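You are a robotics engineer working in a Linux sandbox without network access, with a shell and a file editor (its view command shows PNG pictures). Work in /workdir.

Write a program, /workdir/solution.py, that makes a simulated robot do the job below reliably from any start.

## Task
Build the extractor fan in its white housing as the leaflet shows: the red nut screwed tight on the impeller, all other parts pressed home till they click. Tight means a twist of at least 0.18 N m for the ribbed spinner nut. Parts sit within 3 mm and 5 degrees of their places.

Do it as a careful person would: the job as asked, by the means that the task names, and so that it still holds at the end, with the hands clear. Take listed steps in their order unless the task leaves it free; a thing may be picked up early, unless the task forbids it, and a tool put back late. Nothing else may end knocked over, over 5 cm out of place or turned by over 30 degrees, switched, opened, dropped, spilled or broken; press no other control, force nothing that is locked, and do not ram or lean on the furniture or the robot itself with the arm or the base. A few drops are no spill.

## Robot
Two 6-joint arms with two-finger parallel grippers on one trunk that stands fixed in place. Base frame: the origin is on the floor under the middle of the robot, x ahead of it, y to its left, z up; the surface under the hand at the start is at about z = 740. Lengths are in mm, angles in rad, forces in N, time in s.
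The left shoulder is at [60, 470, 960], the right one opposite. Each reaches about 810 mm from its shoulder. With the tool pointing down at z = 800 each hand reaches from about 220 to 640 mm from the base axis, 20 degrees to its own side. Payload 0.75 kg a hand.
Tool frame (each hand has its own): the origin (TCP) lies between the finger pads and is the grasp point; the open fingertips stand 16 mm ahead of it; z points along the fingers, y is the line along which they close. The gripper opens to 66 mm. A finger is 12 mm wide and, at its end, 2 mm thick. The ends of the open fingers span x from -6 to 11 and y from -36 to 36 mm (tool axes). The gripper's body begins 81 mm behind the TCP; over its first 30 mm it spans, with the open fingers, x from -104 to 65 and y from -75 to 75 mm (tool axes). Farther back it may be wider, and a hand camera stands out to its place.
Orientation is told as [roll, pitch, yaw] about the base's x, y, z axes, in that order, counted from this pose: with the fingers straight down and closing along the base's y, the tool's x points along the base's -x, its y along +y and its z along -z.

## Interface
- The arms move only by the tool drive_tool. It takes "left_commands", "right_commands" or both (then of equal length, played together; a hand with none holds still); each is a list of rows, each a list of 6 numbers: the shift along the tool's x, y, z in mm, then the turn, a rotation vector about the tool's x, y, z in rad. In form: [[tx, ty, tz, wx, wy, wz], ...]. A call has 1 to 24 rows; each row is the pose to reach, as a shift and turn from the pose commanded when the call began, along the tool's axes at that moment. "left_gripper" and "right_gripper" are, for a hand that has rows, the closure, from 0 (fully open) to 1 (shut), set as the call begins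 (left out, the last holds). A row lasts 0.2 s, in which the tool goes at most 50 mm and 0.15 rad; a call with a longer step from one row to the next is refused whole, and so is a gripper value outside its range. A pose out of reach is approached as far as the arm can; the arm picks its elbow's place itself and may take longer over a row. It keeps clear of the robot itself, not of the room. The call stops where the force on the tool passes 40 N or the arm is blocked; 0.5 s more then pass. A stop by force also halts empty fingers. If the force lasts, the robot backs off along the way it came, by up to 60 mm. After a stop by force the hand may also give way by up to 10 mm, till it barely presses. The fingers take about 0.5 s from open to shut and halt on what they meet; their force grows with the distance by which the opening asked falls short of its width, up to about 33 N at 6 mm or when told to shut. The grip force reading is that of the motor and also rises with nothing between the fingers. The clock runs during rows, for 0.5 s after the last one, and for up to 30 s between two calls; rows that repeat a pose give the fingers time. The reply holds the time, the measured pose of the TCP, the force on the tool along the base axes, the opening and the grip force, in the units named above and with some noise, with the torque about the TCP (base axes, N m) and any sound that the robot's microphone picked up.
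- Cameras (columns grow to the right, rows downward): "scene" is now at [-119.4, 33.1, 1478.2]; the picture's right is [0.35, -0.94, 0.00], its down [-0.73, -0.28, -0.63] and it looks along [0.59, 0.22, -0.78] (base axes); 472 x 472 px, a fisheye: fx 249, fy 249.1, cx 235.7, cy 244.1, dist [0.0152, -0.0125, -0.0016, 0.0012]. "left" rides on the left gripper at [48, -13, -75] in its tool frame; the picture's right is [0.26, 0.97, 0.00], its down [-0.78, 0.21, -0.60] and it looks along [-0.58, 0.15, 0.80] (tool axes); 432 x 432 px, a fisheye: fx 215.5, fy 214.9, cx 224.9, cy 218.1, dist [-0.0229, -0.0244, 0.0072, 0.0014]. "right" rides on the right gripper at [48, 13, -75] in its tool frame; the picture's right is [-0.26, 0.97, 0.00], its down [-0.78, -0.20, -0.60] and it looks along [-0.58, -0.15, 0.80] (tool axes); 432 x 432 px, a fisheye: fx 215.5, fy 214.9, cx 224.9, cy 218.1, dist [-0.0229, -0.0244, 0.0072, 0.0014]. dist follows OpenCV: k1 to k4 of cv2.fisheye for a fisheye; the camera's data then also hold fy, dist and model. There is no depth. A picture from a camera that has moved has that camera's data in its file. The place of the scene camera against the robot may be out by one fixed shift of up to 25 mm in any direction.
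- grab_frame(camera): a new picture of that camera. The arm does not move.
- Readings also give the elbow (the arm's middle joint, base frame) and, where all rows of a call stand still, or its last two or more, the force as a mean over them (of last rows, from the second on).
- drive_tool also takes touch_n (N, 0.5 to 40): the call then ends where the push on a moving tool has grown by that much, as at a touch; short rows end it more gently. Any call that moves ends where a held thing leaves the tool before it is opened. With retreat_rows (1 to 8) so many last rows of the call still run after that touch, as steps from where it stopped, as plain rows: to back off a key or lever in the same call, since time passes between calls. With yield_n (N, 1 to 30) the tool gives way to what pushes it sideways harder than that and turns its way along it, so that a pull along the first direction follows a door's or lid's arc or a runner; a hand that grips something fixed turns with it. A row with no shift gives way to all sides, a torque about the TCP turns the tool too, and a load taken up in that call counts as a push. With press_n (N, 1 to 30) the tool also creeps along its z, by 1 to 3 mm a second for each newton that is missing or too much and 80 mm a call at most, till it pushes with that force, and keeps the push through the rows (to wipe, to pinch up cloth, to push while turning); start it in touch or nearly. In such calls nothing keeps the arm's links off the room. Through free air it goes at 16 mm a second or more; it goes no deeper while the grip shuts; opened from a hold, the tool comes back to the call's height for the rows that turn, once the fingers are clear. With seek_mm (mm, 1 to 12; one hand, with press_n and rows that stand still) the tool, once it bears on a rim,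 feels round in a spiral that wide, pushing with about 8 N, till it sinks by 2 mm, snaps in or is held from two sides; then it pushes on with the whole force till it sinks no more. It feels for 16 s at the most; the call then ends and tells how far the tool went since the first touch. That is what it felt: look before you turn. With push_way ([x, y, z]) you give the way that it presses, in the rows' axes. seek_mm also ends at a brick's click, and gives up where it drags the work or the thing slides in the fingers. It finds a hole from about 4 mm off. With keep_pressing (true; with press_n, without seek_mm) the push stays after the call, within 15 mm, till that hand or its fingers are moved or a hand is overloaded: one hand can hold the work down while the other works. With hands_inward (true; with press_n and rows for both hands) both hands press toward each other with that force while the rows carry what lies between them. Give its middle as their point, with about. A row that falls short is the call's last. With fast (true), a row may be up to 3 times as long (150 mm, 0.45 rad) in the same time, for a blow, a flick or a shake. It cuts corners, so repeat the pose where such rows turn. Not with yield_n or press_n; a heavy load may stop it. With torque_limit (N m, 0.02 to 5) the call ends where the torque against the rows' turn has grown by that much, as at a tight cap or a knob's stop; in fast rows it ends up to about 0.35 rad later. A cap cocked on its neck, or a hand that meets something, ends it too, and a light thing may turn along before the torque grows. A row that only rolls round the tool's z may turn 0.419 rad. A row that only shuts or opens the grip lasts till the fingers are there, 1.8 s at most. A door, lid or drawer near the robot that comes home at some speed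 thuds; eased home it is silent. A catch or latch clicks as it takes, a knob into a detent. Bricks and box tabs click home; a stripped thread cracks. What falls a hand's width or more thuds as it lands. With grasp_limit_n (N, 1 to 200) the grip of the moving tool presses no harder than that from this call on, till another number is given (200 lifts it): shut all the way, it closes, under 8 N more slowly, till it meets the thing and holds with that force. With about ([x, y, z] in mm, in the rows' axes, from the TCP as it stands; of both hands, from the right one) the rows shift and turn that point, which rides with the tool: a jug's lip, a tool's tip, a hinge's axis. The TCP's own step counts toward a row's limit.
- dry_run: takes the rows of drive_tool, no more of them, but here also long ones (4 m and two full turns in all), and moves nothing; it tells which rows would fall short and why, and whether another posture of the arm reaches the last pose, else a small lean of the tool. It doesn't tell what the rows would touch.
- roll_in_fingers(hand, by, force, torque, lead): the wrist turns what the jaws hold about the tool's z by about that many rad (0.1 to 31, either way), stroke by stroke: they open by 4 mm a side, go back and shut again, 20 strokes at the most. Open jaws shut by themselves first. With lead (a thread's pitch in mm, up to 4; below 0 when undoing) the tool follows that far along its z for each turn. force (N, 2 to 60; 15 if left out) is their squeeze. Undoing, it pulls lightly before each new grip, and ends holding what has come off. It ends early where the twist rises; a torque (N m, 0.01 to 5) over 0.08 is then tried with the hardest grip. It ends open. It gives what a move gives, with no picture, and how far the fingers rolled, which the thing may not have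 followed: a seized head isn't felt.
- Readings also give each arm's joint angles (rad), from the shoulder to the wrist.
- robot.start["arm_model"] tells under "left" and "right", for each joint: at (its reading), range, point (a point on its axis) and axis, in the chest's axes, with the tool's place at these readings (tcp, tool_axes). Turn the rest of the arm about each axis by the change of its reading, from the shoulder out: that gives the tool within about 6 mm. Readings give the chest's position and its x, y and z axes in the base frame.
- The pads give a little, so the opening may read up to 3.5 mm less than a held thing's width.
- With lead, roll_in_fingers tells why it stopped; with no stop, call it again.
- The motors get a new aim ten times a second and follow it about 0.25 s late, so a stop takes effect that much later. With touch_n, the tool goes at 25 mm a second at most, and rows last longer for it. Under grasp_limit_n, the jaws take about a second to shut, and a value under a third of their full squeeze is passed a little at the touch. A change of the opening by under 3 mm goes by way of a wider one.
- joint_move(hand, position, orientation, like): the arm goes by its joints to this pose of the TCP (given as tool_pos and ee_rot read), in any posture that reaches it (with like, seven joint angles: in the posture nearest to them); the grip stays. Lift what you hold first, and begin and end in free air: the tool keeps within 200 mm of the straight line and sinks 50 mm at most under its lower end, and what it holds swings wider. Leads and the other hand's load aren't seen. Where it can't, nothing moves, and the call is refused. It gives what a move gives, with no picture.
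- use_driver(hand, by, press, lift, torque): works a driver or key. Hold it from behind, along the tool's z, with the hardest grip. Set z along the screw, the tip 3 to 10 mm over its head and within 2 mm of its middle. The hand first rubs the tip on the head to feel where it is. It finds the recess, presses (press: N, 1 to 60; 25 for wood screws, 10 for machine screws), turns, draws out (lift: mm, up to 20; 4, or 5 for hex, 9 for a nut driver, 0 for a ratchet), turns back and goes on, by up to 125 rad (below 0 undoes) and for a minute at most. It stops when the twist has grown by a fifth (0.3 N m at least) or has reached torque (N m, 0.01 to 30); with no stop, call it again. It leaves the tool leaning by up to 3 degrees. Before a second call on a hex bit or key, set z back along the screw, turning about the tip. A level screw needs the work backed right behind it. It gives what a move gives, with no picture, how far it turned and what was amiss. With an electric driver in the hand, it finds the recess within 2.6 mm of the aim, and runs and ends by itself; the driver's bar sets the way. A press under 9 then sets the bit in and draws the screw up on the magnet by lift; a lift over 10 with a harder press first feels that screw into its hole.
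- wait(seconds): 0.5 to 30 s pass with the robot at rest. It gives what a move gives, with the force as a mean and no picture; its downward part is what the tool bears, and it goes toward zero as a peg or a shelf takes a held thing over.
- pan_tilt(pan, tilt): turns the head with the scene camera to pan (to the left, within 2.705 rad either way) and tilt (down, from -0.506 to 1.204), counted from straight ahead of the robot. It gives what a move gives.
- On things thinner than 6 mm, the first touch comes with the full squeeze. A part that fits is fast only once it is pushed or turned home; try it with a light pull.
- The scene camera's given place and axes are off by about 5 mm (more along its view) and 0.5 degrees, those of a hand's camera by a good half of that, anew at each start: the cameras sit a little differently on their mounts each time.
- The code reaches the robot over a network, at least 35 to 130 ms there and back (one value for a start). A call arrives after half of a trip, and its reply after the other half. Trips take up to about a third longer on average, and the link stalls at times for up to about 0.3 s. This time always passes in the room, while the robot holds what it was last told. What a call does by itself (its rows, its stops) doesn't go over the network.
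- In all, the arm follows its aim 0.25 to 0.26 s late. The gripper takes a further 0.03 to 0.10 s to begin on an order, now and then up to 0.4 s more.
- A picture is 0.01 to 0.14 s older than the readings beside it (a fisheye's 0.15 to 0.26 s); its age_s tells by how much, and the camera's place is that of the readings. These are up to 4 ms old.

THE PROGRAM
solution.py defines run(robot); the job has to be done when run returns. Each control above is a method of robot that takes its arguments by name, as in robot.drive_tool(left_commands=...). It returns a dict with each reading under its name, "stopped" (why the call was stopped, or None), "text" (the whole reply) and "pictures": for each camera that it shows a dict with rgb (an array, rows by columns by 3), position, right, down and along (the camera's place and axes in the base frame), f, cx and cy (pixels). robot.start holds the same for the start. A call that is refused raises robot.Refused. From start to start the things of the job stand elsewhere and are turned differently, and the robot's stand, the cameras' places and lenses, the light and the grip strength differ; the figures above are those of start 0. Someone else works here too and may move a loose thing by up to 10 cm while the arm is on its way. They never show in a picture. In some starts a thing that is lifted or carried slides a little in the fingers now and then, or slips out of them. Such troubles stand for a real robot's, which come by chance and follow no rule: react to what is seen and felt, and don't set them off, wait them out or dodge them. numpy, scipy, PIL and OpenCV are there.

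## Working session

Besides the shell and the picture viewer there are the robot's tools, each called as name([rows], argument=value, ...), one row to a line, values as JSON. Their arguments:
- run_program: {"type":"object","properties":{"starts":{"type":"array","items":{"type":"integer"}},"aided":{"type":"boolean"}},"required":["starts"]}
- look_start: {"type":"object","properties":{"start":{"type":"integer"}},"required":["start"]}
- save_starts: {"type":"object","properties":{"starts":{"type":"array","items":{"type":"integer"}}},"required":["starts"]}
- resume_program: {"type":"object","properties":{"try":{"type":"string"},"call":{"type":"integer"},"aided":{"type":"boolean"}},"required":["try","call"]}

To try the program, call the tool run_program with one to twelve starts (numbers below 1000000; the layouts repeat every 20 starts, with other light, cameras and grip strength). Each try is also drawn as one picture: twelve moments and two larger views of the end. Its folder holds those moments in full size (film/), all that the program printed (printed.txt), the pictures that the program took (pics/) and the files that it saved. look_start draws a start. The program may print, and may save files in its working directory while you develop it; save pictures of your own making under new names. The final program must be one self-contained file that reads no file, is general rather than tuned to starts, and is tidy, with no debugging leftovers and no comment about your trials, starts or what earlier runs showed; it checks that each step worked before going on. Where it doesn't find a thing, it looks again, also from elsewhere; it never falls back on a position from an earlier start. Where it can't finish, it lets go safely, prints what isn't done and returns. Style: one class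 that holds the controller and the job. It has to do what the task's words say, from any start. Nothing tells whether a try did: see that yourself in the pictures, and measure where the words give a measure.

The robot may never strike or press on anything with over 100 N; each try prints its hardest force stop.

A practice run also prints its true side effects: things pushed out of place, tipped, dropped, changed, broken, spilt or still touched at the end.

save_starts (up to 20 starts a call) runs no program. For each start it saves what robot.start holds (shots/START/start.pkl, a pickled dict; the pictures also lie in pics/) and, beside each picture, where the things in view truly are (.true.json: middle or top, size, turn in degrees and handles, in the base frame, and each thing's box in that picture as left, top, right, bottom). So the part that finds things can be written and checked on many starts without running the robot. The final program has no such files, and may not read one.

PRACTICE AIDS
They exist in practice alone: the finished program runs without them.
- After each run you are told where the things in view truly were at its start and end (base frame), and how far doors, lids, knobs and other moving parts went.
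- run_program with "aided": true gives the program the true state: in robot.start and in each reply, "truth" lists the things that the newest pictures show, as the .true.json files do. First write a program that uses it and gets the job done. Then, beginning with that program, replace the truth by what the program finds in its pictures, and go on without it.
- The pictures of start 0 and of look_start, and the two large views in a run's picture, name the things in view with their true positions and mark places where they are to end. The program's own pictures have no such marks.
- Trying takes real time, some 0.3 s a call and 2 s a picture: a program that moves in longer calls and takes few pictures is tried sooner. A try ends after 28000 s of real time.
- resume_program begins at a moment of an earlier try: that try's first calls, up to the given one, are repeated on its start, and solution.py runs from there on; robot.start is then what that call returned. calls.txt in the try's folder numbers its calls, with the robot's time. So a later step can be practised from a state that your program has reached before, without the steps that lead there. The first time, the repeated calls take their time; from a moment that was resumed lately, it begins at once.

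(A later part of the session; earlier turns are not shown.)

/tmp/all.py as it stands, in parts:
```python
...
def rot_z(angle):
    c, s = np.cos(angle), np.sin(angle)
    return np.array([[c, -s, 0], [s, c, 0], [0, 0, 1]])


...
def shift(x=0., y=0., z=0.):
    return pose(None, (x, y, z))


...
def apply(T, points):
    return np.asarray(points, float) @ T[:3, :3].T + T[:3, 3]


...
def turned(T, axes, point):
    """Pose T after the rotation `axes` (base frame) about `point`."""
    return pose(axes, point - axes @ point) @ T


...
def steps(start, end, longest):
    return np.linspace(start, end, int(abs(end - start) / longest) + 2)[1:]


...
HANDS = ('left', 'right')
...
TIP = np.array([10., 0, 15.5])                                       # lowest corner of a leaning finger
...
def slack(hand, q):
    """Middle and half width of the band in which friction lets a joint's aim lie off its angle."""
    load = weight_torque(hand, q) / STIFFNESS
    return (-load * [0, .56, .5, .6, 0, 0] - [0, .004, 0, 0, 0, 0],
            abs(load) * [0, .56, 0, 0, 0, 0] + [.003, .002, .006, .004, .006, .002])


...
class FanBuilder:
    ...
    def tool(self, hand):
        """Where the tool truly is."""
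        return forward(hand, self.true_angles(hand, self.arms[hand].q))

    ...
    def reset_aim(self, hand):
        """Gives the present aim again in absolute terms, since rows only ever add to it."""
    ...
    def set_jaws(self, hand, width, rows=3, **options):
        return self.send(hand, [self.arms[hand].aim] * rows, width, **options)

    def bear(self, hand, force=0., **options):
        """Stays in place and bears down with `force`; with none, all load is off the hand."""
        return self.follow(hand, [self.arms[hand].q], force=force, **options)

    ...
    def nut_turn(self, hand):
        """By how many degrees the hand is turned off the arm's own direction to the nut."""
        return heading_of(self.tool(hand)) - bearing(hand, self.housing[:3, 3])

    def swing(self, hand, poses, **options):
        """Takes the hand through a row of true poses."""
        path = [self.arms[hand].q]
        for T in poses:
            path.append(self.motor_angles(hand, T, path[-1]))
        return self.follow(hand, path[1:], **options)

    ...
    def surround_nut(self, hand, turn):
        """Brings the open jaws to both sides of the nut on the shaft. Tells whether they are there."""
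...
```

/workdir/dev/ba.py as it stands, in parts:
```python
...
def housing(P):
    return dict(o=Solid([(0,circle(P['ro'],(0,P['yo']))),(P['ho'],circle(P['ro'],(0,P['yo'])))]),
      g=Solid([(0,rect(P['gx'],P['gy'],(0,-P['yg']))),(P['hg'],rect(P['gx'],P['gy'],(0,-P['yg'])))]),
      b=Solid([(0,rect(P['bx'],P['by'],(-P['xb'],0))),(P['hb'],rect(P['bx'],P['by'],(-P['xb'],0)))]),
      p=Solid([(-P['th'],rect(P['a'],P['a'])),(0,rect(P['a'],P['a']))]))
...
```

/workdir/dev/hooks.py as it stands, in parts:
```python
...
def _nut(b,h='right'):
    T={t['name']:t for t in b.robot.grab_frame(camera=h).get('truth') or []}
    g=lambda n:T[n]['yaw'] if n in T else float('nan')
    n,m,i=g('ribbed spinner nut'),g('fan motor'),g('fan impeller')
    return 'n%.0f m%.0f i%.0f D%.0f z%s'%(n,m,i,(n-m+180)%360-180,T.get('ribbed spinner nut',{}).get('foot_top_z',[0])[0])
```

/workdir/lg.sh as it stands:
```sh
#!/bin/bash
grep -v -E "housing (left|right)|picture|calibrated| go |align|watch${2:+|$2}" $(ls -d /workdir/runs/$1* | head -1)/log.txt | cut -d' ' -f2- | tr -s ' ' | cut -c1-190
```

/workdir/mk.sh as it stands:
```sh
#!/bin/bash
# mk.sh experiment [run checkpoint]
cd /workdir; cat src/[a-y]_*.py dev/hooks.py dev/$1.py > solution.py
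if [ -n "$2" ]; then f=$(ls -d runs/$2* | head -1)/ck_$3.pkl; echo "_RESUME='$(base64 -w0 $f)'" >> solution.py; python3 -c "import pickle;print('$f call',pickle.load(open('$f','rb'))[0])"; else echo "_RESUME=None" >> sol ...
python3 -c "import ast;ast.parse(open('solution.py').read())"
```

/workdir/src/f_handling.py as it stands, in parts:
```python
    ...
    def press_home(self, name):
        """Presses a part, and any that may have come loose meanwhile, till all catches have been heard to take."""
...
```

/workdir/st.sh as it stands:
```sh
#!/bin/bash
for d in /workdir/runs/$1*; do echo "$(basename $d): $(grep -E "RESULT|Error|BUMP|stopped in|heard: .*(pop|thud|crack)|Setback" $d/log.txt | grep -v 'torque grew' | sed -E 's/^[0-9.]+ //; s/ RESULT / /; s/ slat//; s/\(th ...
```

run_program(starts=[28,31,32,35,36,38], aided=true)

```text
start 28: the program ran to its end; ended at 1570 s after 1150 calls; force stops 0; side effects: none; picture: runs/050_start28/film.png
truly, at the start (base frame, mm): fan impeller middle [555.0, 232.0, 753.0], turned -86.0 degrees; fan motor middle [451.0, 178.0, 776.0], turned -79.0 degrees; ribbed spinner nut middle [491.0, -397.0, 748.0], turned -116.0 degrees; capacitor middle [434.0, -290.0, 752.0], turned -112.0 degrees; timer module middle [590.0, -433.0, 752.0], turned -109.0 degrees; switch module middle [775.0, -362.0, 752.0], turned -121.0 degrees; fan cover middle [575.0, -225.0, 761.0], turned -74.0 degrees; grille slat middle [549.0, 373.0, 760.0], turned -91.0 degrees; grille slat middle [577.0, 372.0, 760.0], turned -91.0 degrees; grille slat middle [605.0, 371.0, 760.0], turned -91.0 degrees; grille slat middle [633.0, 371.0, 760.0], turned -91.0 degrees; grille slat middle [661.0, 370.0, 760.0], turned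 -91.0 degrees
truly, at the end (base frame, mm): fan impeller middle [580.0, 2.0, 801.0], turned -70.0 degrees; ribbed spinner nut middle [580.0, 0.0, 822.0], turned -99.0 degrees; timer module middle [580.0, -72.0, 819.0], turned -90.0 degrees; switch module middle [508.0, 0.0, 818.0], turned -90.0 degrees; fan cover middle [580.0, 0.0, 827.0], turned -90.0 degrees; grille slat middle [618.0, 0.0, 846.0], turned -90.0 degrees; grille slat middle [599.0, 0.0, 846.0], turned -90.0 degrees; grille slat middle [340.0, 2.0, 750.0], turned 14.0 degrees; grille slat middle [617.0, 371.0, 760.0], turned -91.0 degrees; grille slat middle [642.0, 371.0, 760.0], turned -91.0 degrees; slat stand middle [587.0, 372.0, 748.0], turned -91.0 degrees
Trying again: the cover was not seen in the fingers.
Trying again: the second slat did not go into its slots.
Trying again: the third slat was not seen in the fingers.
Trying again: the third slat was not seen in the fingers.
Trying again: the third slat was not seen in the fingers.
Trying again: the third slat was not seen in the fingers.
Stopped: the third slat was not seen in the fingers. Not done: third slat, fourth slat, fifth slat

start 31: the program ran to its end; ended at 1479 s after 1044 calls; force stops 0; side effects: none; picture: runs/050_start31/film.png
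truly, at the start (base frame, mm): fan impeller middle [616.0, 177.0, 753.0], turned -109.0 degrees; fan motor middle [416.0, 152.0, 776.0], turned -114.0 degrees; ribbed spinner nut middle [414.0, -354.0, 748.0], turned -85.0 degrees; timer module middle [746.0, -309.0, 752.0], turned -121.0 degrees; switch module middle [678.0, -299.0, 752.0], turned -101.0 degrees; fan cover middle [513.0, -229.0, 761.0], turned -90.0 degrees; grille slat middle [397.0, 332.0, 760.0], turned -93.0 degrees; grille slat middle [425.0, 330.0, 760.0], turned -93.0 degrees; grille slat middle [453.0, 329.0, 760.0], turned -93.0 degrees; grille slat middle [481.0, 327.0, 760.0], turned -93.0 degrees; grille slat middle [509.0, 326.0, 760.0], turned -93.0 degrees; slat stand middle [453.0, 329.0, 748.0], turned -93.0 degrees
truly, at the end (base frame, mm): fan impeller middle [580.0, 0.0, 801.0], turned -150.0 degrees; fan motor middle [580.0, 0.0, 786.0], turned -134.0 degrees; ribbed spinner nut middle [580.0, 0.0, 822.0], turned -145.0 degrees; timer module middle [580.0, -72.0, 818.0], turned -89.0 degrees; fan cover middle [580.0, 0.0, 827.0], turned -90.0 degrees; grille slat middle [618.0, 0.0, 846.0], turned -90.0 degrees; grille slat middle [599.0, 0.0, 846.0], turned -90.0 degrees; grille slat middle [580.0, 0.0, 846.0], turned -90.0 degrees; grille slat middle [561.0, 0.0, 846.0], turned -90.0 degrees; grille slat middle [542.0, 0.0, 846.0], turned -90.0 degrees; slat stand middle [450.0, 329.0, 748.0], turned -92.0 degrees
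Trying again: the impeller slipped out of the fingers.
The fan is built.

start 32: the program ran to its end; ended at 1428 s after 1017 calls; force stops 0; side effects: none; picture: runs/050_start32/film.png
truly, at the start (base frame, mm): fan impeller middle [603.0, 180.0, 753.0], turned -101.0 degrees; fan motor middle [386.0, 78.0, 776.0], turned -100.0 degrees; ribbed spinner nut middle [395.0, -245.0, 748.0], turned -118.0 degrees; capacitor middle [436.0, -382.0, 752.0], turned -112.0 degrees; timer module middle [724.0, -338.0, 752.0], turned -97.0 degrees; switch module middle [684.0, -419.0, 752.0], turned -94.0 degrees; fan cover middle [550.0, -216.0, 761.0], turned -85.0 degrees; grille slat middle [482.0, 368.0, 760.0], turned -111.0 degrees; grille slat middle [508.0, 358.0, 760.0], turned -111.0 degrees; grille slat middle [534.0, 348.0, 760.0], turned -111.0 degrees; grille slat middle [560.0, 338.0, 760.0], turned -111.0 degrees; grille slat middle [586.0, 327.0, 760.0], turned -111.0 degrees; slat stand middle [534.0, 348.0, 748.0], turned -111.0 degrees
truly, at the end (base frame, mm): fan impeller middle [580.0, 1.0, 801.0], turned -104.0 degrees; fan motor middle [580.0, 0.0, 786.0], turned -117.0 degrees; ribbed spinner nut middle [580.0, 0.0, 822.0], turned -138.0 degrees; timer module middle [580.0, -72.0, 821.0], turned -91.0 degrees; fan cover middle [580.0, 0.0, 827.0], turned -90.0 degrees; grille slat middle [618.0, 0.0, 846.0], turned -90.0 degrees; grille slat middle [599.0, 0.0, 846.0], turned -90.0 degrees; grille slat middle [580.0, 0.0, 846.0], turned -90.0 degrees; grille slat middle [561.0, 0.0, 846.0], turned -90.0 degrees; grille slat middle [542.0, 0.0, 846.0], turned -90.0 degrees; slat stand middle [535.0, 348.0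, 748.0], turned -112.0 degrees
The fan is built.

start 35: the program ran to its end; ended at 1396 s after 994 calls; force stops 0; side effects: none; picture: runs/050_start35/film.png
truly, at the start (base frame, mm): fan impeller middle [610.0, 172.0, 753.0], turned -98.0 degrees; fan motor middle [371.0, 69.0, 776.0], turned -76.0 degrees; capacitor middle [433.0, -293.0, 752.0], turned -129.0 degrees; timer module middle [552.0, -428.0, 752.0], turned -80.0 degrees; switch module middle [646.0, -434.0, 752.0], turned -83.0 degrees; fan cover middle [560.0, -236.0, 761.0], turned -93.0 degrees; grille slat middle [438.0, 313.0, 760.0], turned -70.0 degrees; grille slat middle [464.0, 322.0, 760.0], turned -70.0 degrees; grille slat middle [491.0, 332.0, 760.0], turned -70.0 degrees; grille slat middle [517.0, 341.0, 760.0], turned -70.0 degrees; grille slat middle [543.0, 351.0, 760.0], turned -70.0 degrees; slat stand middle [491.0, 332.0, 748.0], turned -70.0 degrees
truly, at the end (base frame, mm): fan impeller middle [580.0, -1.0, 801.0], turned 115.0 degrees; fan motor middle [580.0, 0.0, 786.0], turned -139.0 degrees; ribbed spinner nut middle [580.0, 0.0, 822.0], turned 114.0 degrees; timer module middle [580.0, -72.0, 819.0], turned -90.0 degrees; fan cover middle [580.0, 0.0, 827.0], turned -90.0 degrees; grille slat middle [618.0, 0.0, 846.0], turned -90.0 degrees; grille slat middle [599.0, 0.0, 846.0], turned -90.0 degrees; grille slat middle [580.0, 0.0, 846.0], turned -90.0 degrees; grille slat middle [561.0, 0.0, 846.0], turned -90.0 degrees; grille slat middle [542.0, 0.0, 846.0], turned -90.0 degrees; slat stand middle [485.0, 331.0, 748.0], turned -71.0 degrees
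The fan is built.

start 36: the program ran to its end; ended at 1546 s after 1197 calls; force stops 0; side effects: none; picture: runs/050_start36/film.png
truly, at the start (base frame, mm): fan impeller middle [549.0, 174.0, 753.0], turned -85.0 degrees; fan motor middle [407.0, 135.0, 776.0], turned -89.0 degrees; ribbed spinner nut middle [418.0, -344.0, 748.0], turned -65.0 degrees; timer module middle [589.0, -439.0, 752.0], turned -75.0 degrees; switch module middle [714.0, -298.0, 752.0], turned -85.0 degrees; fan cover middle [569.0, -244.0, 761.0], turned -79.0 degrees; grille slat middle [442.0, 305.0, 760.0], turned -69.0 degrees; grille slat middle [468.0, 315.0, 760.0], turned -69.0 degrees; grille slat middle [494.0, 325.0, 760.0], turned -69.0 degrees; grille slat middle [520.0, 336.0, 760.0], turned -69.0 degrees; grille slat middle [547.0, 346.0, 760.0], turned -69.0 degrees
truly, at the end (base frame, mm): fan impeller middle [580.0, 1.0, 801.0], turned -80.0 degrees; fan cover middle [580.0, 0.0, 827.0], turned -90.0 degrees; grille slat middle [618.0, 0.0, 846.0], turned -90.0 degrees; grille slat middle [599.0, 0.0, 846.0], turned -90.0 degrees; grille slat middle [580.0, 0.0, 846.0], turned -90.0 degrees; grille slat middle [561.0, 0.0, 846.0], turned -90.0 degrees; grille slat middle [541.0, 8.0, 832.0], turned -88.0 degrees; slat stand middle [493.0, 325.0, 748.0], turned -69.0 degrees
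Trying again: the cover was not seen in the fingers.
Trying again: the fifth slat is not in its slots.
Trying again: the fifth slat is not in its slots.
Trying again: the fifth slat caught on the rim of a slot.
Trying again: the fifth slat is not in its slots.
Stopped: the fifth slat is not in its slots. Not done: fifth slat

start 38: the program ran to its end; ended at 1534 s after 1097 calls; force stops 0; side effects: none; picture: runs/050_start38/film.png
truly, at the start (base frame, mm): fan impeller middle [595.0, 174.0, 753.0], turned -84.0 degrees; fan motor middle [404.0, 64.0, 776.0], turned -59.0 degrees; ribbed spinner nut middle [533.0, -398.0, 748.0], turned -124.0 degrees; capacitor middle [595.0, -372.0, 752.0], turned -76.0 degrees; timer module middle [681.0, -268.0, 752.0], turned -94.0 degrees; switch module middle [767.0, -303.0, 752.0], turned -67.0 degrees; fan cover middle [456.0, -220.0, 761.0], turned -77.0 degrees; grille slat middle [417.0, 378.0, 760.0], turned -109.0 degrees; grille slat middle [444.0, 369.0, 760.0], turned -109.0 degrees; grille slat middle [470.0, 360.0, 760.0], turned -109.0 degrees; grille slat middle [496.0, 351.0, 760.0], turned -109.0 degrees; grille slat middle [523.0, 342.0, 760.0], turned -109.0 degrees; slat stand middle [470.0, 360.0, 748.0], turned -109.0 degrees
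truly, at the end (base frame, mm): fan impeller middle [581.0, 1.0, 801.0], turned -168.0 degrees; fan motor middle [580.0, 0.0, 786.0], turned -49.0 degrees; ribbed spinner nut middle [580.0, 0.0, 822.0], turned -105.0 degrees; timer module middle [580.0, -72.0, 819.0], turned -91.0 degrees; fan cover middle [580.0, 0.0, 827.0], turned -90.0 degrees; grille slat middle [618.0, 0.0, 846.0], turned -90.0 degrees; grille slat middle [599.0, 0.0, 846.0], turned -90.0 degrees; grille slat middle [580.0, 0.0, 846.0], turned -90.0 degrees; grille slat middle [561.0, 0.0, 846.0], turned -90.0 degrees; grille slat middle [542.0, 0.0, 846.0], turned -90.0 degrees; slat stand middle [471.0, 359.0, 748.0], turned -108.0 degrees
Trying again: the fourth slat did not go into its slots.
The fan is built.
```

```bash
cd /workdir; ./st.sh 050; for s in 28 31 32 35 36 38; do echo $s $(grep -o "timer 58[0-9] -7[0-9] 8[0-9]* y[-0-9]* t[0-9]*" runs/050_start$s/log.txt | uniq | tr '\n' ';') $(grep -oE "(switch|capacitor) 5[08][0-9] -?[0-9]* 8[012][0-9] y[-0-9]* t[0-9]*" runs/050_start$s/log.txt | uniq | tr '\n' ';'); done
```

```text
050_start28: c124 motor 1;c174 impeller 1; c230 !! heard: pop;c441 nut 1;c514 capacitor 2;c554 timer 3;c625 switch 4;c652 Setback the cover was not seen in the fingers;c705 cover 5;c767 first 6;c919 Setback the second did not go into its slots;c1046 second 7;c1079 Setback the third was not seen in the fingers;c1090 Setback the third was not seen in the fingers;c1103 Setback the third was not seen in the fingers;c1116 Setback the third was not seen in the fingers;c1129 Setback the third was not seen in the fingers;
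050_start31: c130 motor 1;c145 Setback the impeller slipped out of the fingers;c232 impeller 1;c476 nut 1;c541 capacitor 2;c607 timer 3;c657 switch 4;c701 cover 5; c744 !! heard: pop;c775 first 6; c793 !! stopped in row 1 (left hand): the held thing left the tool; c842 !! heard: pop;c878 second 7; c880 !! BUMP right [1. 0.2 3.9];c935 third 8; c956 !! BUMP left [-0.8 1.1 -5.4];c989 fourth 9;c1041 fifth 10;
050_start32: c131 motor 1;c177 impeller 1; c472 !! heard: pop;c515 nut 1;c587 capacitor 2;c637 timer 3;c678 switch 4;c714 cover 5;c779 first 6;c844 second 7; c865 !! BUMP left [-0.6 1.2 -6. ];c912 third 8; c933 !! BUMP left [-0.2 0.7 -4.2];c963 fourth 9;c1014 fifth 10;
050_start35: c132 motor 1;c182 impeller 1; c445 !! heard: pop;c476 nut 1;c548 capacitor 2;c591 timer 3;c637 switch 4;c677 cover 5; c724 !! heard: pop;c777 first 6; c779 !! BUMP right [1. 0.2 4.1];c827 second 7;c891 third 8;c943 fourth 9;c991 fifth 10;
050_start36: c120 motor 1;c172 impeller 1;c442 nut 1;c509 capacitor 2;c554 timer 3;c611 switch 4;c637 Setback the cover was not seen in the fingers;c666 cover 5;c738 first 6; c740 !! BUMP right [1. 0.6 4. ];c838 second 7; c863 !! BUMP left [-0.2 0.7 -5.1]; c890 !! heard: pop;c911 third 8; c955 !! heard: pop;c988 fourth 9; c1093 !! heard: pop, pop; c1141 !! heard: pop;c1146 Setback the fifth is not in its slots;c1154 Setback the fifth is not in its slots;c1183 Setback the fifth caught on the rim of a slot;c1190 Setback the fifth is not in its slots;c1196 Setback the fifth is not in its slots;
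050_start38: c122 motor 1; c171 !! heard: pop;c178 impeller 1;c436 nut 1;c514 capacitor 2;c554 timer 3;c594 switch 4;c631 cover 5;c705 first 6;c762 second 7;c829 third 8;c974 Setback the fourth did not go into its slots;c1023 fourth 9;c1095 fifth 10;
28 timer 581 -72 840 y-91 t2;timer 580 -72 819 y-90 t1; switch 508 0 818 y-90 t3;
31 timer 580 -72 834 y-90 t0;timer 580 -72 835 y-90 t0;timer 580 -72 818 y-89 t0; capacitor 580 72 820 y-39 t5;switch 508 0 818 y-90 t1;
32 timer 580 -72 837 y-90 t1;timer 580 -72 821 y-91 t2; capacitor 580 72 819 y19 t4;switch 508 0 818 y-90 t1;
35 timer 582 -72 836 y-89 t1;timer 583 -72 836 y-89 t1;timer 580 -72 819 y-90 t1; capacitor 580 72 819 y-7 t3;switch 508 0 818 y-90 t1;
36 timer 582 -73 842 y-91 t3;timer 580 -72 819 y-89 t1; switch 508 0 819 y-90 t0;
38 timer 580 -73 837 y-90 t1;timer 581 -73 837 y-90 t1;timer 580 -72 819 y-91 t0; capacitor 580 73 819 y57 t1;switch 508 0 819 y-90 t2;
```

```bash
cd /workdir && for s in 28 31 32 35 36 38; do echo == $s; grep -E "stroke True|measure nut" runs/050_start$s/log.txt | cut -d' ' -f2- | sed -E 's/\[[^]]*\] T/T/; s/\] \[.*//' | tr -s ' ' | cut -c1-100; done
```

```text
== 28
c204 measure nut 0.81 47 T[-0.4 -0.7 31.9 -0.3 -1. 52.8
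c210 measure nut 0.72 41 T[-1.7 -1.4 30.9 -0.8 -0.8 52.6
c227 measure nut 0.56 40 T[-0. -0. 15.8 0. -0. 52.8
c284 measure nut 0.52 46 T[ 0.4 -0.8 15.3 0.3 -0. 0. 
c329 measure nut 0.61 41 T[-0. -0. 11.9 0. 0.1 -0. 
c363 measure nut 0.41 36 T[ 0.3 -0.6 11.7 0.3 -0. -0. 
c395 measure nut 0.57 27 T[-0. -0. 8.9 -0. 0.1 -0. 
c406 stroke True False 23.00 [ 2.74 -0.02 1.01] 1 n-98 m-77 i-69 D-21 z814.0
c413 stroke True True 22.90 [0.18 1.42 1.61] 0 n-99 m-78 i-70 D-21 z814.0
c433 stroke True True 22.80 [1.06 2.83 0.51] 0 n-100 m-78 i-71 D-22 z814.0
c440 measure nut 0.60 31 T[-0. -0. 8.6 0. 0.2 -0. 
== 31
c257 measure nut 0.68 34 T[-0.4 2.4 29.9 2.7 -2.7 -6.6
c263 measure nut 0.58 28 T[-0.6 1.9 30. 1.8 -1.5 -6.6
c282 measure nut 0.63 37 T[ 0.1 -0.1 15.8 0.1 0.1 -6.6
c326 measure nut 0.50 30 T[-0. -0. 13.6 0.1 0.1 0. 
c369 measure nut 0.53 32 T[ 0.2 0. 11.2 0. 0.1 -0. 
c397 measure nut 0.52 23 T[ 0.2 -0.1 9.8 -0. -0. 0. 
c419 stroke True False 24.40 [ 2.86 -0.23 1.26] 1 n15 m-99 i-113 D114 z814.0
c426 stroke True False 22.90 [ 1.92 -0.4 0.71] 1 n-54 m-100 i-114 D46 z814.0
c433 stroke True False 22.90 [ 3. -0.56 2.03] 1 n-101 m-102 i-117 D1 z814.0
c440 stroke True True 22.90 [0.42 0.09 0.21] 1 n-110 m-105 i-119 D-5 z814.0
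c446 stroke True False 25.20 [ 0.42 1.43 -1.6 ] 1 n-110 m-105 i-120 D-5 z814.0
c453 stroke True False 23.70 [3.92 0.08 1.08] 1 n-138 m-127 i-143 D-11 z814.0
c460 stroke True True 22.90 [-0.25 0.27 0.27] 0 n-144 m-134 i-150 D-10 z815.0
c467 measure nut 0.54 29 T[-0.4 0. 9.9 -0. 0.1 0. 
== 32
c205 measure nut 0.58 25 T[ 3.2 1.3 29.9 -0.1 0.2 39.7
c211 measure nut 0.79 38 T[ 3.4 1.9 31.8 -0.5 -0.8 40. 
c229 measure nut 0.47 27 T[-0.1 -0.1 16. 0.1 0. 39.4
c274 measure nut 0.69 43 T[-0.3 -0.1 14.2 0. -0.2 -0. 
c320 measure nut 0.60 35 T[-0.3 -0.3 12.8 0.1 -0.1 0. 
c370 measure nut 0.56 33 T[ 0.2 -0.3 11.2 -0. 0.2 -0. 
c402 measure nut 0.53 32 T[-0.5 -0.2 10.8 -0.1 -0.1 -0. 
c423 measure nut 0.63 39 T[-0.4 -0.3 10.2 0.2 0. 0. 
c450 stroke True False 23.00 [2.63 0.63 1.23] 1 n-59 m-74 i-59 D15 z814.0
c457 stroke True False 23.00 [2.88 1.06 2.04] 1 n-96 m-81 i-66 D-15 z814.0
c464 stroke True True 23.00 [-0.03 2.47 3.03] 0 n-101 m-85 i-71 D-16 z814.0
c473 stroke True False 24.00 [3.28 0.35 0.67] 0 n-130 m-109 i-96 D-21 z814.0
c493 stroke True True 23.00 [-0.61 2.69 4.9 ] 0 n-138 m-116 i-103 D-22 z817.0
c500 measure nut 0.52 26 T[-0.1 0.1 9.8 0. 0. -0. 
== 35
c206 measure nut 0.63 36 T[ 2.9 1. 28.9 1.1 -2.2 22.3
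c212 measure nut 0.69 37 T[ 3.1 -0.3 30. -1.6 0.8 22.4
c228 measure nut 0.63 39 T[-0.2 -0.1 16. -0. -0. 22.3
c276 measure nut 0.60 38 T[-0.1 -0. 13.9 0. 0.1 -0. 
c320 measure nut 0.60 37 T[-0. -0.2 11.4 0. -0. -0. 
c347 measure nut 0.60 26 T[-0. 0. 10. 0. 0. 0.
c368 stroke True False 23.20 [ 0.98 0.29 -1.05] 1 n122 m-49 i-166 D171 z815.0
c375 stroke True False 23.00 [3.25 0.89 3.62] 1 n77 m-49 i-157 D126 z815.0
c382 stroke True False 23.00 [2.15 0.63 2.96] 1 n32 m-50 i-154 D82 z814.0
c389 stroke True False 23.00 [3.92 0.76 3.58] 1 n-13 m-52 i-155 D39 z814.0
c396 stroke True False 23.00 [2.38 0.57 2.46] 1 n-59 m-54 i-154 D-5 z814.0
c403 stroke True False 23.00 [3.8 0.9 1.69] 1 n-103 m-54 i-153 D-49 z814.0
c410 stroke True False 24.20 [4.15 1.07 2.62] 1 n-131 m-66 i-166 D-65 z814.0
c417 stroke True True 23.40 [0.73 2.93 2.33] 0 n-135 m-70 i-170 D-65 z814.0
c439 stroke True False 23.40 [ 2.48 0.44 -0.45] 1 n175 m-79 i175 D-106 z814.0
c446 stroke True False 24.30 [4.25 0.79 1.6 ] 0 n141 m-112 i143 D-107 z814.0
c468 stroke True True 23.40 [1.35 1.47 5.27] 1 n114 m-139 i116 D-107 z814.0
c475 measure nut 0.64 28 T[ 0.2 -0.4 8.8 -0. 0. -0. 
== 36
c198 measure nut 0.80 39 T[ 1.3 0.1 31.8 -0.4 0.5 5.4
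c204 measure nut 0.76 38 T[ 1.3 0.7 32.2 0.2 0.5 5.3
c224 measure nut 0.48 31 T[-0.3 -0.4 16.1 0.1 -0.1 5.5
c280 measure nut 0.39 26 T[-0.2 0.2 14.2 -0.1 -0. -0. 
c322 measure nut 0.60 39 T[-0. 0. 12. -0. 0.1 -0. 
c362 measure nut 0.41 23 T[-0.1 -0.1 10. 0. 0. 0. 
c389 stroke True False 22.80 [4.18 0.68 1.14] 1 n-12 m-72 i-61 D60 z814.0
c396 stroke True False 22.80 [4.42 0.47 1.72] 1 n-58 m-73 i-61 D15 z814.0
c403 stroke True False 23.60 [4.24 1.06 1.19] 1 n-90 m-85 i-75 D-5 z814.0
c410 stroke True True 22.80 [-0.19 2.24 1.86] 0 n-91 m-86 i-77 D-5 z814.0
c419 stroke True True 22.80 [0.04 2.35 0.22] 0 n-95 m-89 i-80 D-6 z814.0
c426 measure nut 0.52 25 T[-0.4 -0.1 8.6 -0. 0. 0. 
== 38
c204 measure nut 0.68 34 T[ 2.8 2.5 34.9 -0.9 0.7 54.9
c210 measure nut 0.56 29 T[ 3. 2.7 35.7 -0.9 0.5 54.9
c230 measure nut 0.45 30 T[-0.1 -0.1 16. -0. -0.1 54.8
c274 measure nut 0.40 25 T[-0. 0.1 13.8 0. 0. 0. 
c318 measure nut 0.59 38 T[-0.3 -0.2 11.4 0. -0.2 -0. 
c346 measure nut 0.59 39 T[-0.1 -0.1 10.5 0. -0.1 0. 
c365 measure nut 0.63 27 T[ 0.3 -0.3 9.7 0. -0. 0. 
c384 stroke True False 23.80 [ 0.48 0.38 -0.73] 1 n89 m-32 i-83 D121 z815.0
c391 stroke True False 22.90 [ 1.44 0.67 -1.6 ] 1 n35 m-33 i-142 D68 z814.0
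c398 stroke True False 22.90 [ 1.89 0.51 -0.92] 1 n-12 m-34 i-152 D22 z814.0
c405 stroke True False 22.90 [3.04 0.97 1.66] 1 n-57 m-34 i-151 D-23 z814.0
c412 stroke True False 23.10 [1.01 0.55 0.52] 1 n-99 m-45 i-164 D-54 z814.0
c419 stroke True True 22.90 [-0.68 0.48 1.7 ] 1 n-101 m-47 i-166 D-54 z814.0
c428 stroke True True 23.10 [-0.83 -0.02 1.28] 1 n-105 m-49 i-168 D-56 z814.0
c435 measure nut 0.70 37 T[ 0.1 -0.4 9.2 0.1 0.1 0. 
```

```bash
cd /workdir && ./lg.sh 050_start35 "near|spot" | sed -n '/c403 stroke/,/c446 stroke/p' | cut -c1-150; for s in 28 31 32 35 36 38; do echo $s $(sed -n '1,/checkpoint nutin/p' runs/050_start$s/log.txt | grep -oE "(nut|motor) 5[78][0-9] -?[0-9] [78][0-9]* y[-0-9]*" | tail -4| tr '\n' ';') $(sed -n '/checkpoint nutin/,$p' runs/050_start$s/log.txt | grep -oE "(nut|motor) 5[78][0-9] -?[0-9] [78][0-9]* y[-0-9]*" | head -2| tr '\n' ';'); done
```

```text
c403 stroke True False 23.00 [3.8 0.9 1.69] 1 n-103 m-54 i-153 D-49 z814.0
c405 settled right 0 [ 0.51 -0.79 -0.42 -0.09 0.05 0.05]
 truth impeller 581 0 801 y-166 t0; motor 580 0 786 y-66 t0; nut 580 0 822 y-131 t0
c410 stroke True False 24.20 [4.15 1.07 2.62] 1 n-131 m-66 i-166 D-65 z814.0
c412 settled right 0 [ 0.49 -0.1 -0.11 -0.09 -0.21 0.02]
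 c416 !! heard: pop | stopped in row 5 (right hand): the torque grew by the amount asked; the commanded pose is now the measured one
 truth impeller 581 0 801 y-170 t0; motor 579 0 786 y-70 t0; nut 579 0 822 y-135 t0
c417 stroke True True 23.40 [0.73 2.93 2.33] 0 n-135 m-70 i-170 D-65 z814.0
c427 settled right 3 [-0.02 0.21 -0.24 0.29 0.05 -0.33]
c429 lower 0.00 [ 1.27 -0.02 5.47 0.08 -0.21 -0.25] 25.80
 c430 !! heard: snap
c430 lower 2.50 [-0.62 -0.67 1.64 -0.16 0.11 0.3 ] 25.90
c434 settled right 0 [-0.55 0.97 1.2 0.14 -0.01 -0.08]
 truth impeller 581 -1 801 y175 t0; motor 580 0 786 y-79 t0; nut 580 0 822 y175 t0
c439 stroke True False 23.40 [ 2.48 0.44 -0.45] 1 n175 m-79 i175 D-106 z814.0
c441 settled right 0 [-0.66 0.68 0.79 0.1 -0.08 0.4 ]
 c445 !! heard: pop
 truth impeller 580 -2 801 y143 t1; motor 580 -1 786 y-112 t1; nut 579 -1 822 y141 t1
c446 stroke True False 24.30 [4.25 0.79 1.6 ] 0 n141 m-112 i143 D-107 z814.0
28 motor 580 0 786 y-64;nut 580 0 845 y-67;nut 579 -1 843 y-67;nut 579 -1 844 y-67; nut 580 0 829 y-108;motor 580 0 786 y-68;
31 motor 582 0 842 y-97;motor 580 0 786 y-98;nut 579 2 843 y-91;nut 579 1 843 y-91; nut 580 0 829 y-123;nut 580 0 827 y-94;
32 nut 583 2 842 y-78;nut 584 2 843 y-78;nut 583 3 844 y-78;nut 584 3 844 y-78; nut 580 0 829 y-107;nut 580 0 828 y72;
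35 motor 580 0 786 y-48;nut 582 1 842 y-96;nut 583 1 842 y-96;nut 583 0 843 y-96; nut 580 0 829 y-132;nut 580 0 827 y-46;
36 motor 581 -1 847 y-71;motor 580 0 786 y-72;nut 582 1 844 y-60;nut 581 1 845 y-60; nut 580 0 829 y-106;nut 580 0 827 y55;
38 motor 580 0 786 y-31;nut 583 3 848 y-69;nut 583 3 849 y-70;nut 583 4 849 y-70; nut 580 0 829 y-108;nut 580 0 827 y-20;
```

```bash
cd /workdir && cat > dev/e21.py <<'EOF'
def _tw(b):
    r=b.reply
    return 'M%s F%s'%(np.array(r['right_moment']), np.array(r['right_force']).round())
def tq(b,h,t0,t1,step,force,limit,grip=200,again=0):
    arm=b.arms[h]; b.press_home('nut')
    for k in range(3):
        b.surround_nut(h,t0); b.bear(h,1.,width=0,grasp_limit_n=7.5)
        if abs(apply(b.tool(h),TIP)[2]-b.places['nut'][2,3]-2)<3: break
        b.set_jaws(h,35,1)
    b.set_jaws(h,0,2,grasp_limit_n=grip); b.bear(h,force); w=arm.width; n0=_nut(b); m0=_tw(b)
    start,axis=b.tool(h),b.housing[:3,3]
    b.swing(h,[turned(start,rot_z(np.radians(a)),axis) for a in steps(0,t1-t0,step)],force=force,torque_limit=limit)
    o='t%d..%.0f w%.1f>%.1f z%.1f>%.1f %s %s > %s c%d'%(t0,b.nut_turn(h),w,arm.width,apply(start,TIP)[2]-814,apply(b.tool(h),TIP)[2]-814,b.stop[:17],m0,_tw(b),b.catches)
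    b.set_jaws(h,35,1); b.reset_aim(h)
    b.note('tq lim%s'%limit,o,b.catches,n0[-12:-7],'>',_nut(b)[:-7])
def experiment(b):
    h='right'; b.places['nut']=b.housing@shift(0,0,9.); b.catches=1
    for x in HANDS: b.arms[x].aim=b.arms[x].q+slack(x,b.arms[x].q)[0]
    b.reset_aim(h); b.note(_nut(b))
    tq(b,h,30,15,2.5,4.,.1); tq(b,h,15,0,2.5,4.,.1); tq(b,h,0,-15,2.5,4.,.15); tq(b,h,-15,-30,2.5,4.,.15)
    for t0,lim in ((-8,.2),(-8,.2),(-8,.25),(-8,.3),(15,.25),(15,.3),(30,.3),(30,.35)): tq(b,h,t0,t0-26,2.5,4.,lim)
EOF
./mk.sh e21 050_start35 nutdown
```

```text
runs/050_start35/ck_nutdown.pkl call 348
```

resume_program(try="050_start35", call=432, aided=true)

```text
start 35: the program ran to its end; ended at 875 s after 147 calls; force stops 0; side effects: none; picture: runs/051_start35/film.png
truly, at the start (base frame, mm): fan impeller middle [610.0, 172.0, 753.0], turned -98.0 degrees; fan motor middle [371.0, 69.0, 776.0], turned -76.0 degrees; capacitor middle [433.0, -293.0, 752.0], turned -129.0 degrees; timer module middle [552.0, -428.0, 752.0], turned -80.0 degrees; switch module middle [646.0, -434.0, 752.0], turned -83.0 degrees; fan cover middle [560.0, -236.0, 761.0], turned -93.0 degrees; grille slat middle [438.0, 313.0, 760.0], turned -70.0 degrees; grille slat middle [464.0, 322.0, 760.0], turned -70.0 degrees; grille slat middle [491.0, 332.0, 760.0], turned -70.0 degrees; grille slat middle [517.0, 341.0, 760.0], turned -70.0 degrees; grille slat middle [543.0, 351.0, 760.0], turned -70.0 degrees; slat stand middle [491.0, 332.0, 748.0], turned -70.0 degrees
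truly, at the end (base frame, mm): fan impeller middle [579.0, -1.0, 801.0], turned 90.0 degrees; fan motor middle [580.0, 0.0, 786.0], turned -166.0 degrees; ribbed spinner nut middle [580.0, 0.0, 822.0], turned 117.0 degrees; capacitor middle [433.0, -293.0, 752.0], turned -129.0 degrees; timer module middle [552.0, -428.0, 752.0], turned -80.0 degrees; fan cover middle [560.0, -236.0, 761.0], turned -93.0 degrees; grille slat middle [438.0, 313.0, 760.0], turned -70.0 degrees; grille slat middle [464.0, 322.0, 760.0], turned -70.0 degrees; grille slat middle [491.0, 332.0, 760.0], turned -70.0 degrees; grille slat middle [517.0, 341.0, 760.0], turned -70.0 degrees; grille slat middle [543.0, 351.0, 760.0], turned -70.0 degrees; leaflet middle [827.0, 71.0, 873.0], turned -86.0 degrees; slat stand middle [491.0, 332.0, 748.0], turned -70.0 degrees
```

```bash
cd /workdir; ./lg.sh 051 "settled|truth|lower" | cut -c1-175
```

```text
c350 n-135 m-70 i-170 D-65 z814.0
 c361 !! stopped in row 3 (right hand): the torque grew by the amount asked; the commanded pose is now the measured one
 c362 !! heard: pop
c364 tq lim0.1 t30..25 w23.2>23.0 z4.5>4.5 stopped in row 3 M[ 0.11 -0.12 -0.03] F[6. 5. 1.] > M[-0.01 -0.25 -0.23] F[-9. -5. 0.] c1 0 D-65 > n-136 m-70 i-171 D-66
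 c372 !! heard: snap
 c382 !! heard: pop | stopped in row 3 (right hand): the torque grew by the amount asked; the commanded pose is now the measured one
c385 tq lim0.1 t15..15 w23.7>23.4 z4.9>6.3 stopped in row 3 M[ 0.16 -0.04 0.09] F[4. 3. 3.] > M[ 0.02 -0.18 -0.11] F[-14. -8. 1.] c0 0 D-66 > n-137 m-72 i-173 D-65
 c392 !! heard: snap
c404 tq lim0.15 t0..-15 w24.6>23.7 z4.2>3.8 M[-0.05 0.2 -0.04] F[17. 14. 2.] > M[ 0.21 -0.1 0.08] F[-12. -11. 7.] c1 1 D-65 > n-138 m-72 i-173 D-66
 c410 !! stopped in row 6 (right hand): the torque grew by the amount asked; the commanded pose is now the measured one
c413 tq lim0.15 t-15..-25 w23.4>23.0 z4.2>3.8 stopped in row 6 M[-0.13 -0.01 -0.18] F[10. 11. -1.] > M[-0.16 0.22 -0.25] F[ 6. 10. 4.] c1 1 D-65 > n-141 m-76 i-177 D-65
c422 tq lim0.2 t-8..-34 w24.3>23.4 z3.7>2.9 M[ 0.15 -0.2 0.06] F[5. 5. 0.] > M[ 0.19 -0.12 0.26] F[-11. -13. 6.] c1 1 D-65 > n-147 m-81 i178 D-66
c431 tq lim0.2 t-8..-34 w24.6>23.2 z3.4>2.9 M[ 0.07 0.08 -0.05] F[11. 12. 2.] > M[0.14 0.01 0.21] F[-12. -15. 6.] c1 1 D-66 > n-153 m-87 i172 D-66
c440 tq lim0.25 t-8..-34 w24.3>24.2 z5.0>4.3 M[-0.13 0. -0.1 ] F[13. 16. -0.] > M[ 0.16 -0.04 0.2 ] F[-10. -13. 6.] c1 1 D-66 > n-162 m-95 i163 D-67
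c449 tq lim0.3 t-8..-34 w23.4>24.2 z3.7>3.5 M[ 0.32 -0.13 0.16] F[3. 1. 0.] > M[ 0.1 -0.16 0.26] F[-0. -6. 4.] c1 1 D-66 > n-178 m-110 i147 D-68
c458 tq lim0.25 t15..-12 w24.2>23.8 z5.0>3.9 M[0.11 0.15 0.1 ] F[11. 7. 1.] > M[ 0.17 -0.04 0.12] F[-10. -11. 8.] c1 1 D-68 > n179 m-113 i144 D-68
c467 tq lim0.3 t15..-11 w23.7>23.7 z3.3>4.0 M[0.11 0.03 0.04] F[6. 4. 1.] > M[ 0.12 -0.1 0.2 ] F[-5. -8. 6.] c1 1 D-69 > n152 m-137 i120 D-71
 c473 !! heard: pop
c476 tq lim0.3 t30..4 w23.8>23.8 z3.7>4.5 M[ 0.16 -0.21 -0.07] F[-4. -3. 3.] > M[-0.05 0.17 0.12] F[14. 11. -1.] c0 0 D-71 > n125 m-161 i97 D-74
 c483 !! heard: snap
c495 tq lim0.35 t30..5 w24.2>23.2 z2.2>1.9 M[ 0.1 -0.25 -0.1 ] F[6. 5. 2.] > M[-0.21 0.16 0.14] F[14. 10. 0.] c1 1 D-74 > n117 m-166 i90 D-77
```

```bash
cd /workdir && ls && ls src dev bak runs | head -150 && wc -l src/*.py && cat mk.sh lg.sh st.sh
```

```text
bak
dev
lg.sh
mk.sh
pics
runs
shots
solution.py
src
st.sh
start0
v
bak:
src_035
src_037
src_043
src_047

dev:
ba.py
ba0.pkl
ba1.pkl
ba2.py
bench.py
cal.py
e1.py
e10.py
e11.py
e12.py
e13.py
e14.py
e15.py
e16.py
e17.py
e18.py
e19.py
e2.py
e20.py
e21.py
e3.py
e4.py
e5.py
e6.py
e7.py
e8.py
e9.py
ed.py
geo.py
hooks.py
kin.py
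lib.py
lib0.py
names.py
rd.py
replay.py
sheet.py
t1.py
t10.py
t11.py
t12.py
t13.py
t14.py
t15.py
t16.py
t17.py
t18.py
t19.py
t2.py
t20.py
t21.py
t22.py
t23.py
t24.py
t25.py
t26.py
t27.py
t28.py
t29.py
t3.py
t30.py
t31.py
t32.py
t33.py
t34.py
t35.py
t36.py
t37.py
t38.py
t39.py
t4.py
t40.py
t41.py
t42.py
t43.py
t44.py
t45.py
t5.py
t6.py
t7.py
t8.py
t9.py
tab.py
tr.py
vh.py
vis.py
x.py
zoom.py

runs:
002_start1
003_start0
004_start0
004_start1
004_start2
005_start0
006_start0
007_start0
008_start0
009_start0
010_start0
011_start17
011_start2
011_start8
011_start9
012_start0
013_start0
014_start0
015_start0
016_start0
017_start0
018_start0
019_start0
020_start0
021_start0
022_start0
023_start0
024_start0
025_start0
026_start0
027_start0
028_start0
029_start0
029_start8
030_start0
031_start0
032_start0
033_start0
034_start0
035_start10
035_start11
035_start17
035_start19
035_start2
035_start4
035_start8
035_start9
036_start8
037_start1
037_start12
037_start13
037_start14
037_start3
  197 src/a_geometry.py
  275 src/b_vision.py
  215 src/c_models.py
  240 src/d_control.py
  210 src/e_seeing.py
  297 src/f_handling.py
  112 src/g_job.py
   96 src/h_slats.py
   62 src/i_build.py
 1704 total
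#!/bin/bash
# mk.sh experiment [run checkpoint]
cd /workdir; cat src/[a-y]_*.py dev/hooks.py dev/$1.py > solution.py
if [ -n "$2" ]; then f=$(ls -d runs/$2* | head -1)/ck_$3.pkl; echo "_RESUME='$(base64 -w0 $f)'" >> solution.py; python3 -c "import pickle;print('$f call',pickle.load(open('$f','rb'))[0])"; else echo "_RESUME=None" >> solution.py; fi
python3 -c "import ast;ast.parse(open('solution.py').read())"
#!/bin/bash
grep -v -E "housing (left|right)|picture|calibrated| go |align|watch${2:+|$2}" $(ls -d /workdir/runs/$1* | head -1)/log.txt | cut -d' ' -f2- | tr -s ' ' | cut -c1-190
#!/bin/bash
for d in /workdir/runs/$1*; do echo "$(basename $d): $(grep -E "RESULT|Error|BUMP|stopped in|heard: .*(pop|thud|crack)|Setback" $d/log.txt | grep -v 'torque grew' | sed -E 's/^[0-9.]+ //; s/ RESULT / /; s/ slat//; s/\(the readings.*//; s/; the comm.*//' | tr -s ' ' | cut -c1-200 | tr '\n' ';')"; done
```

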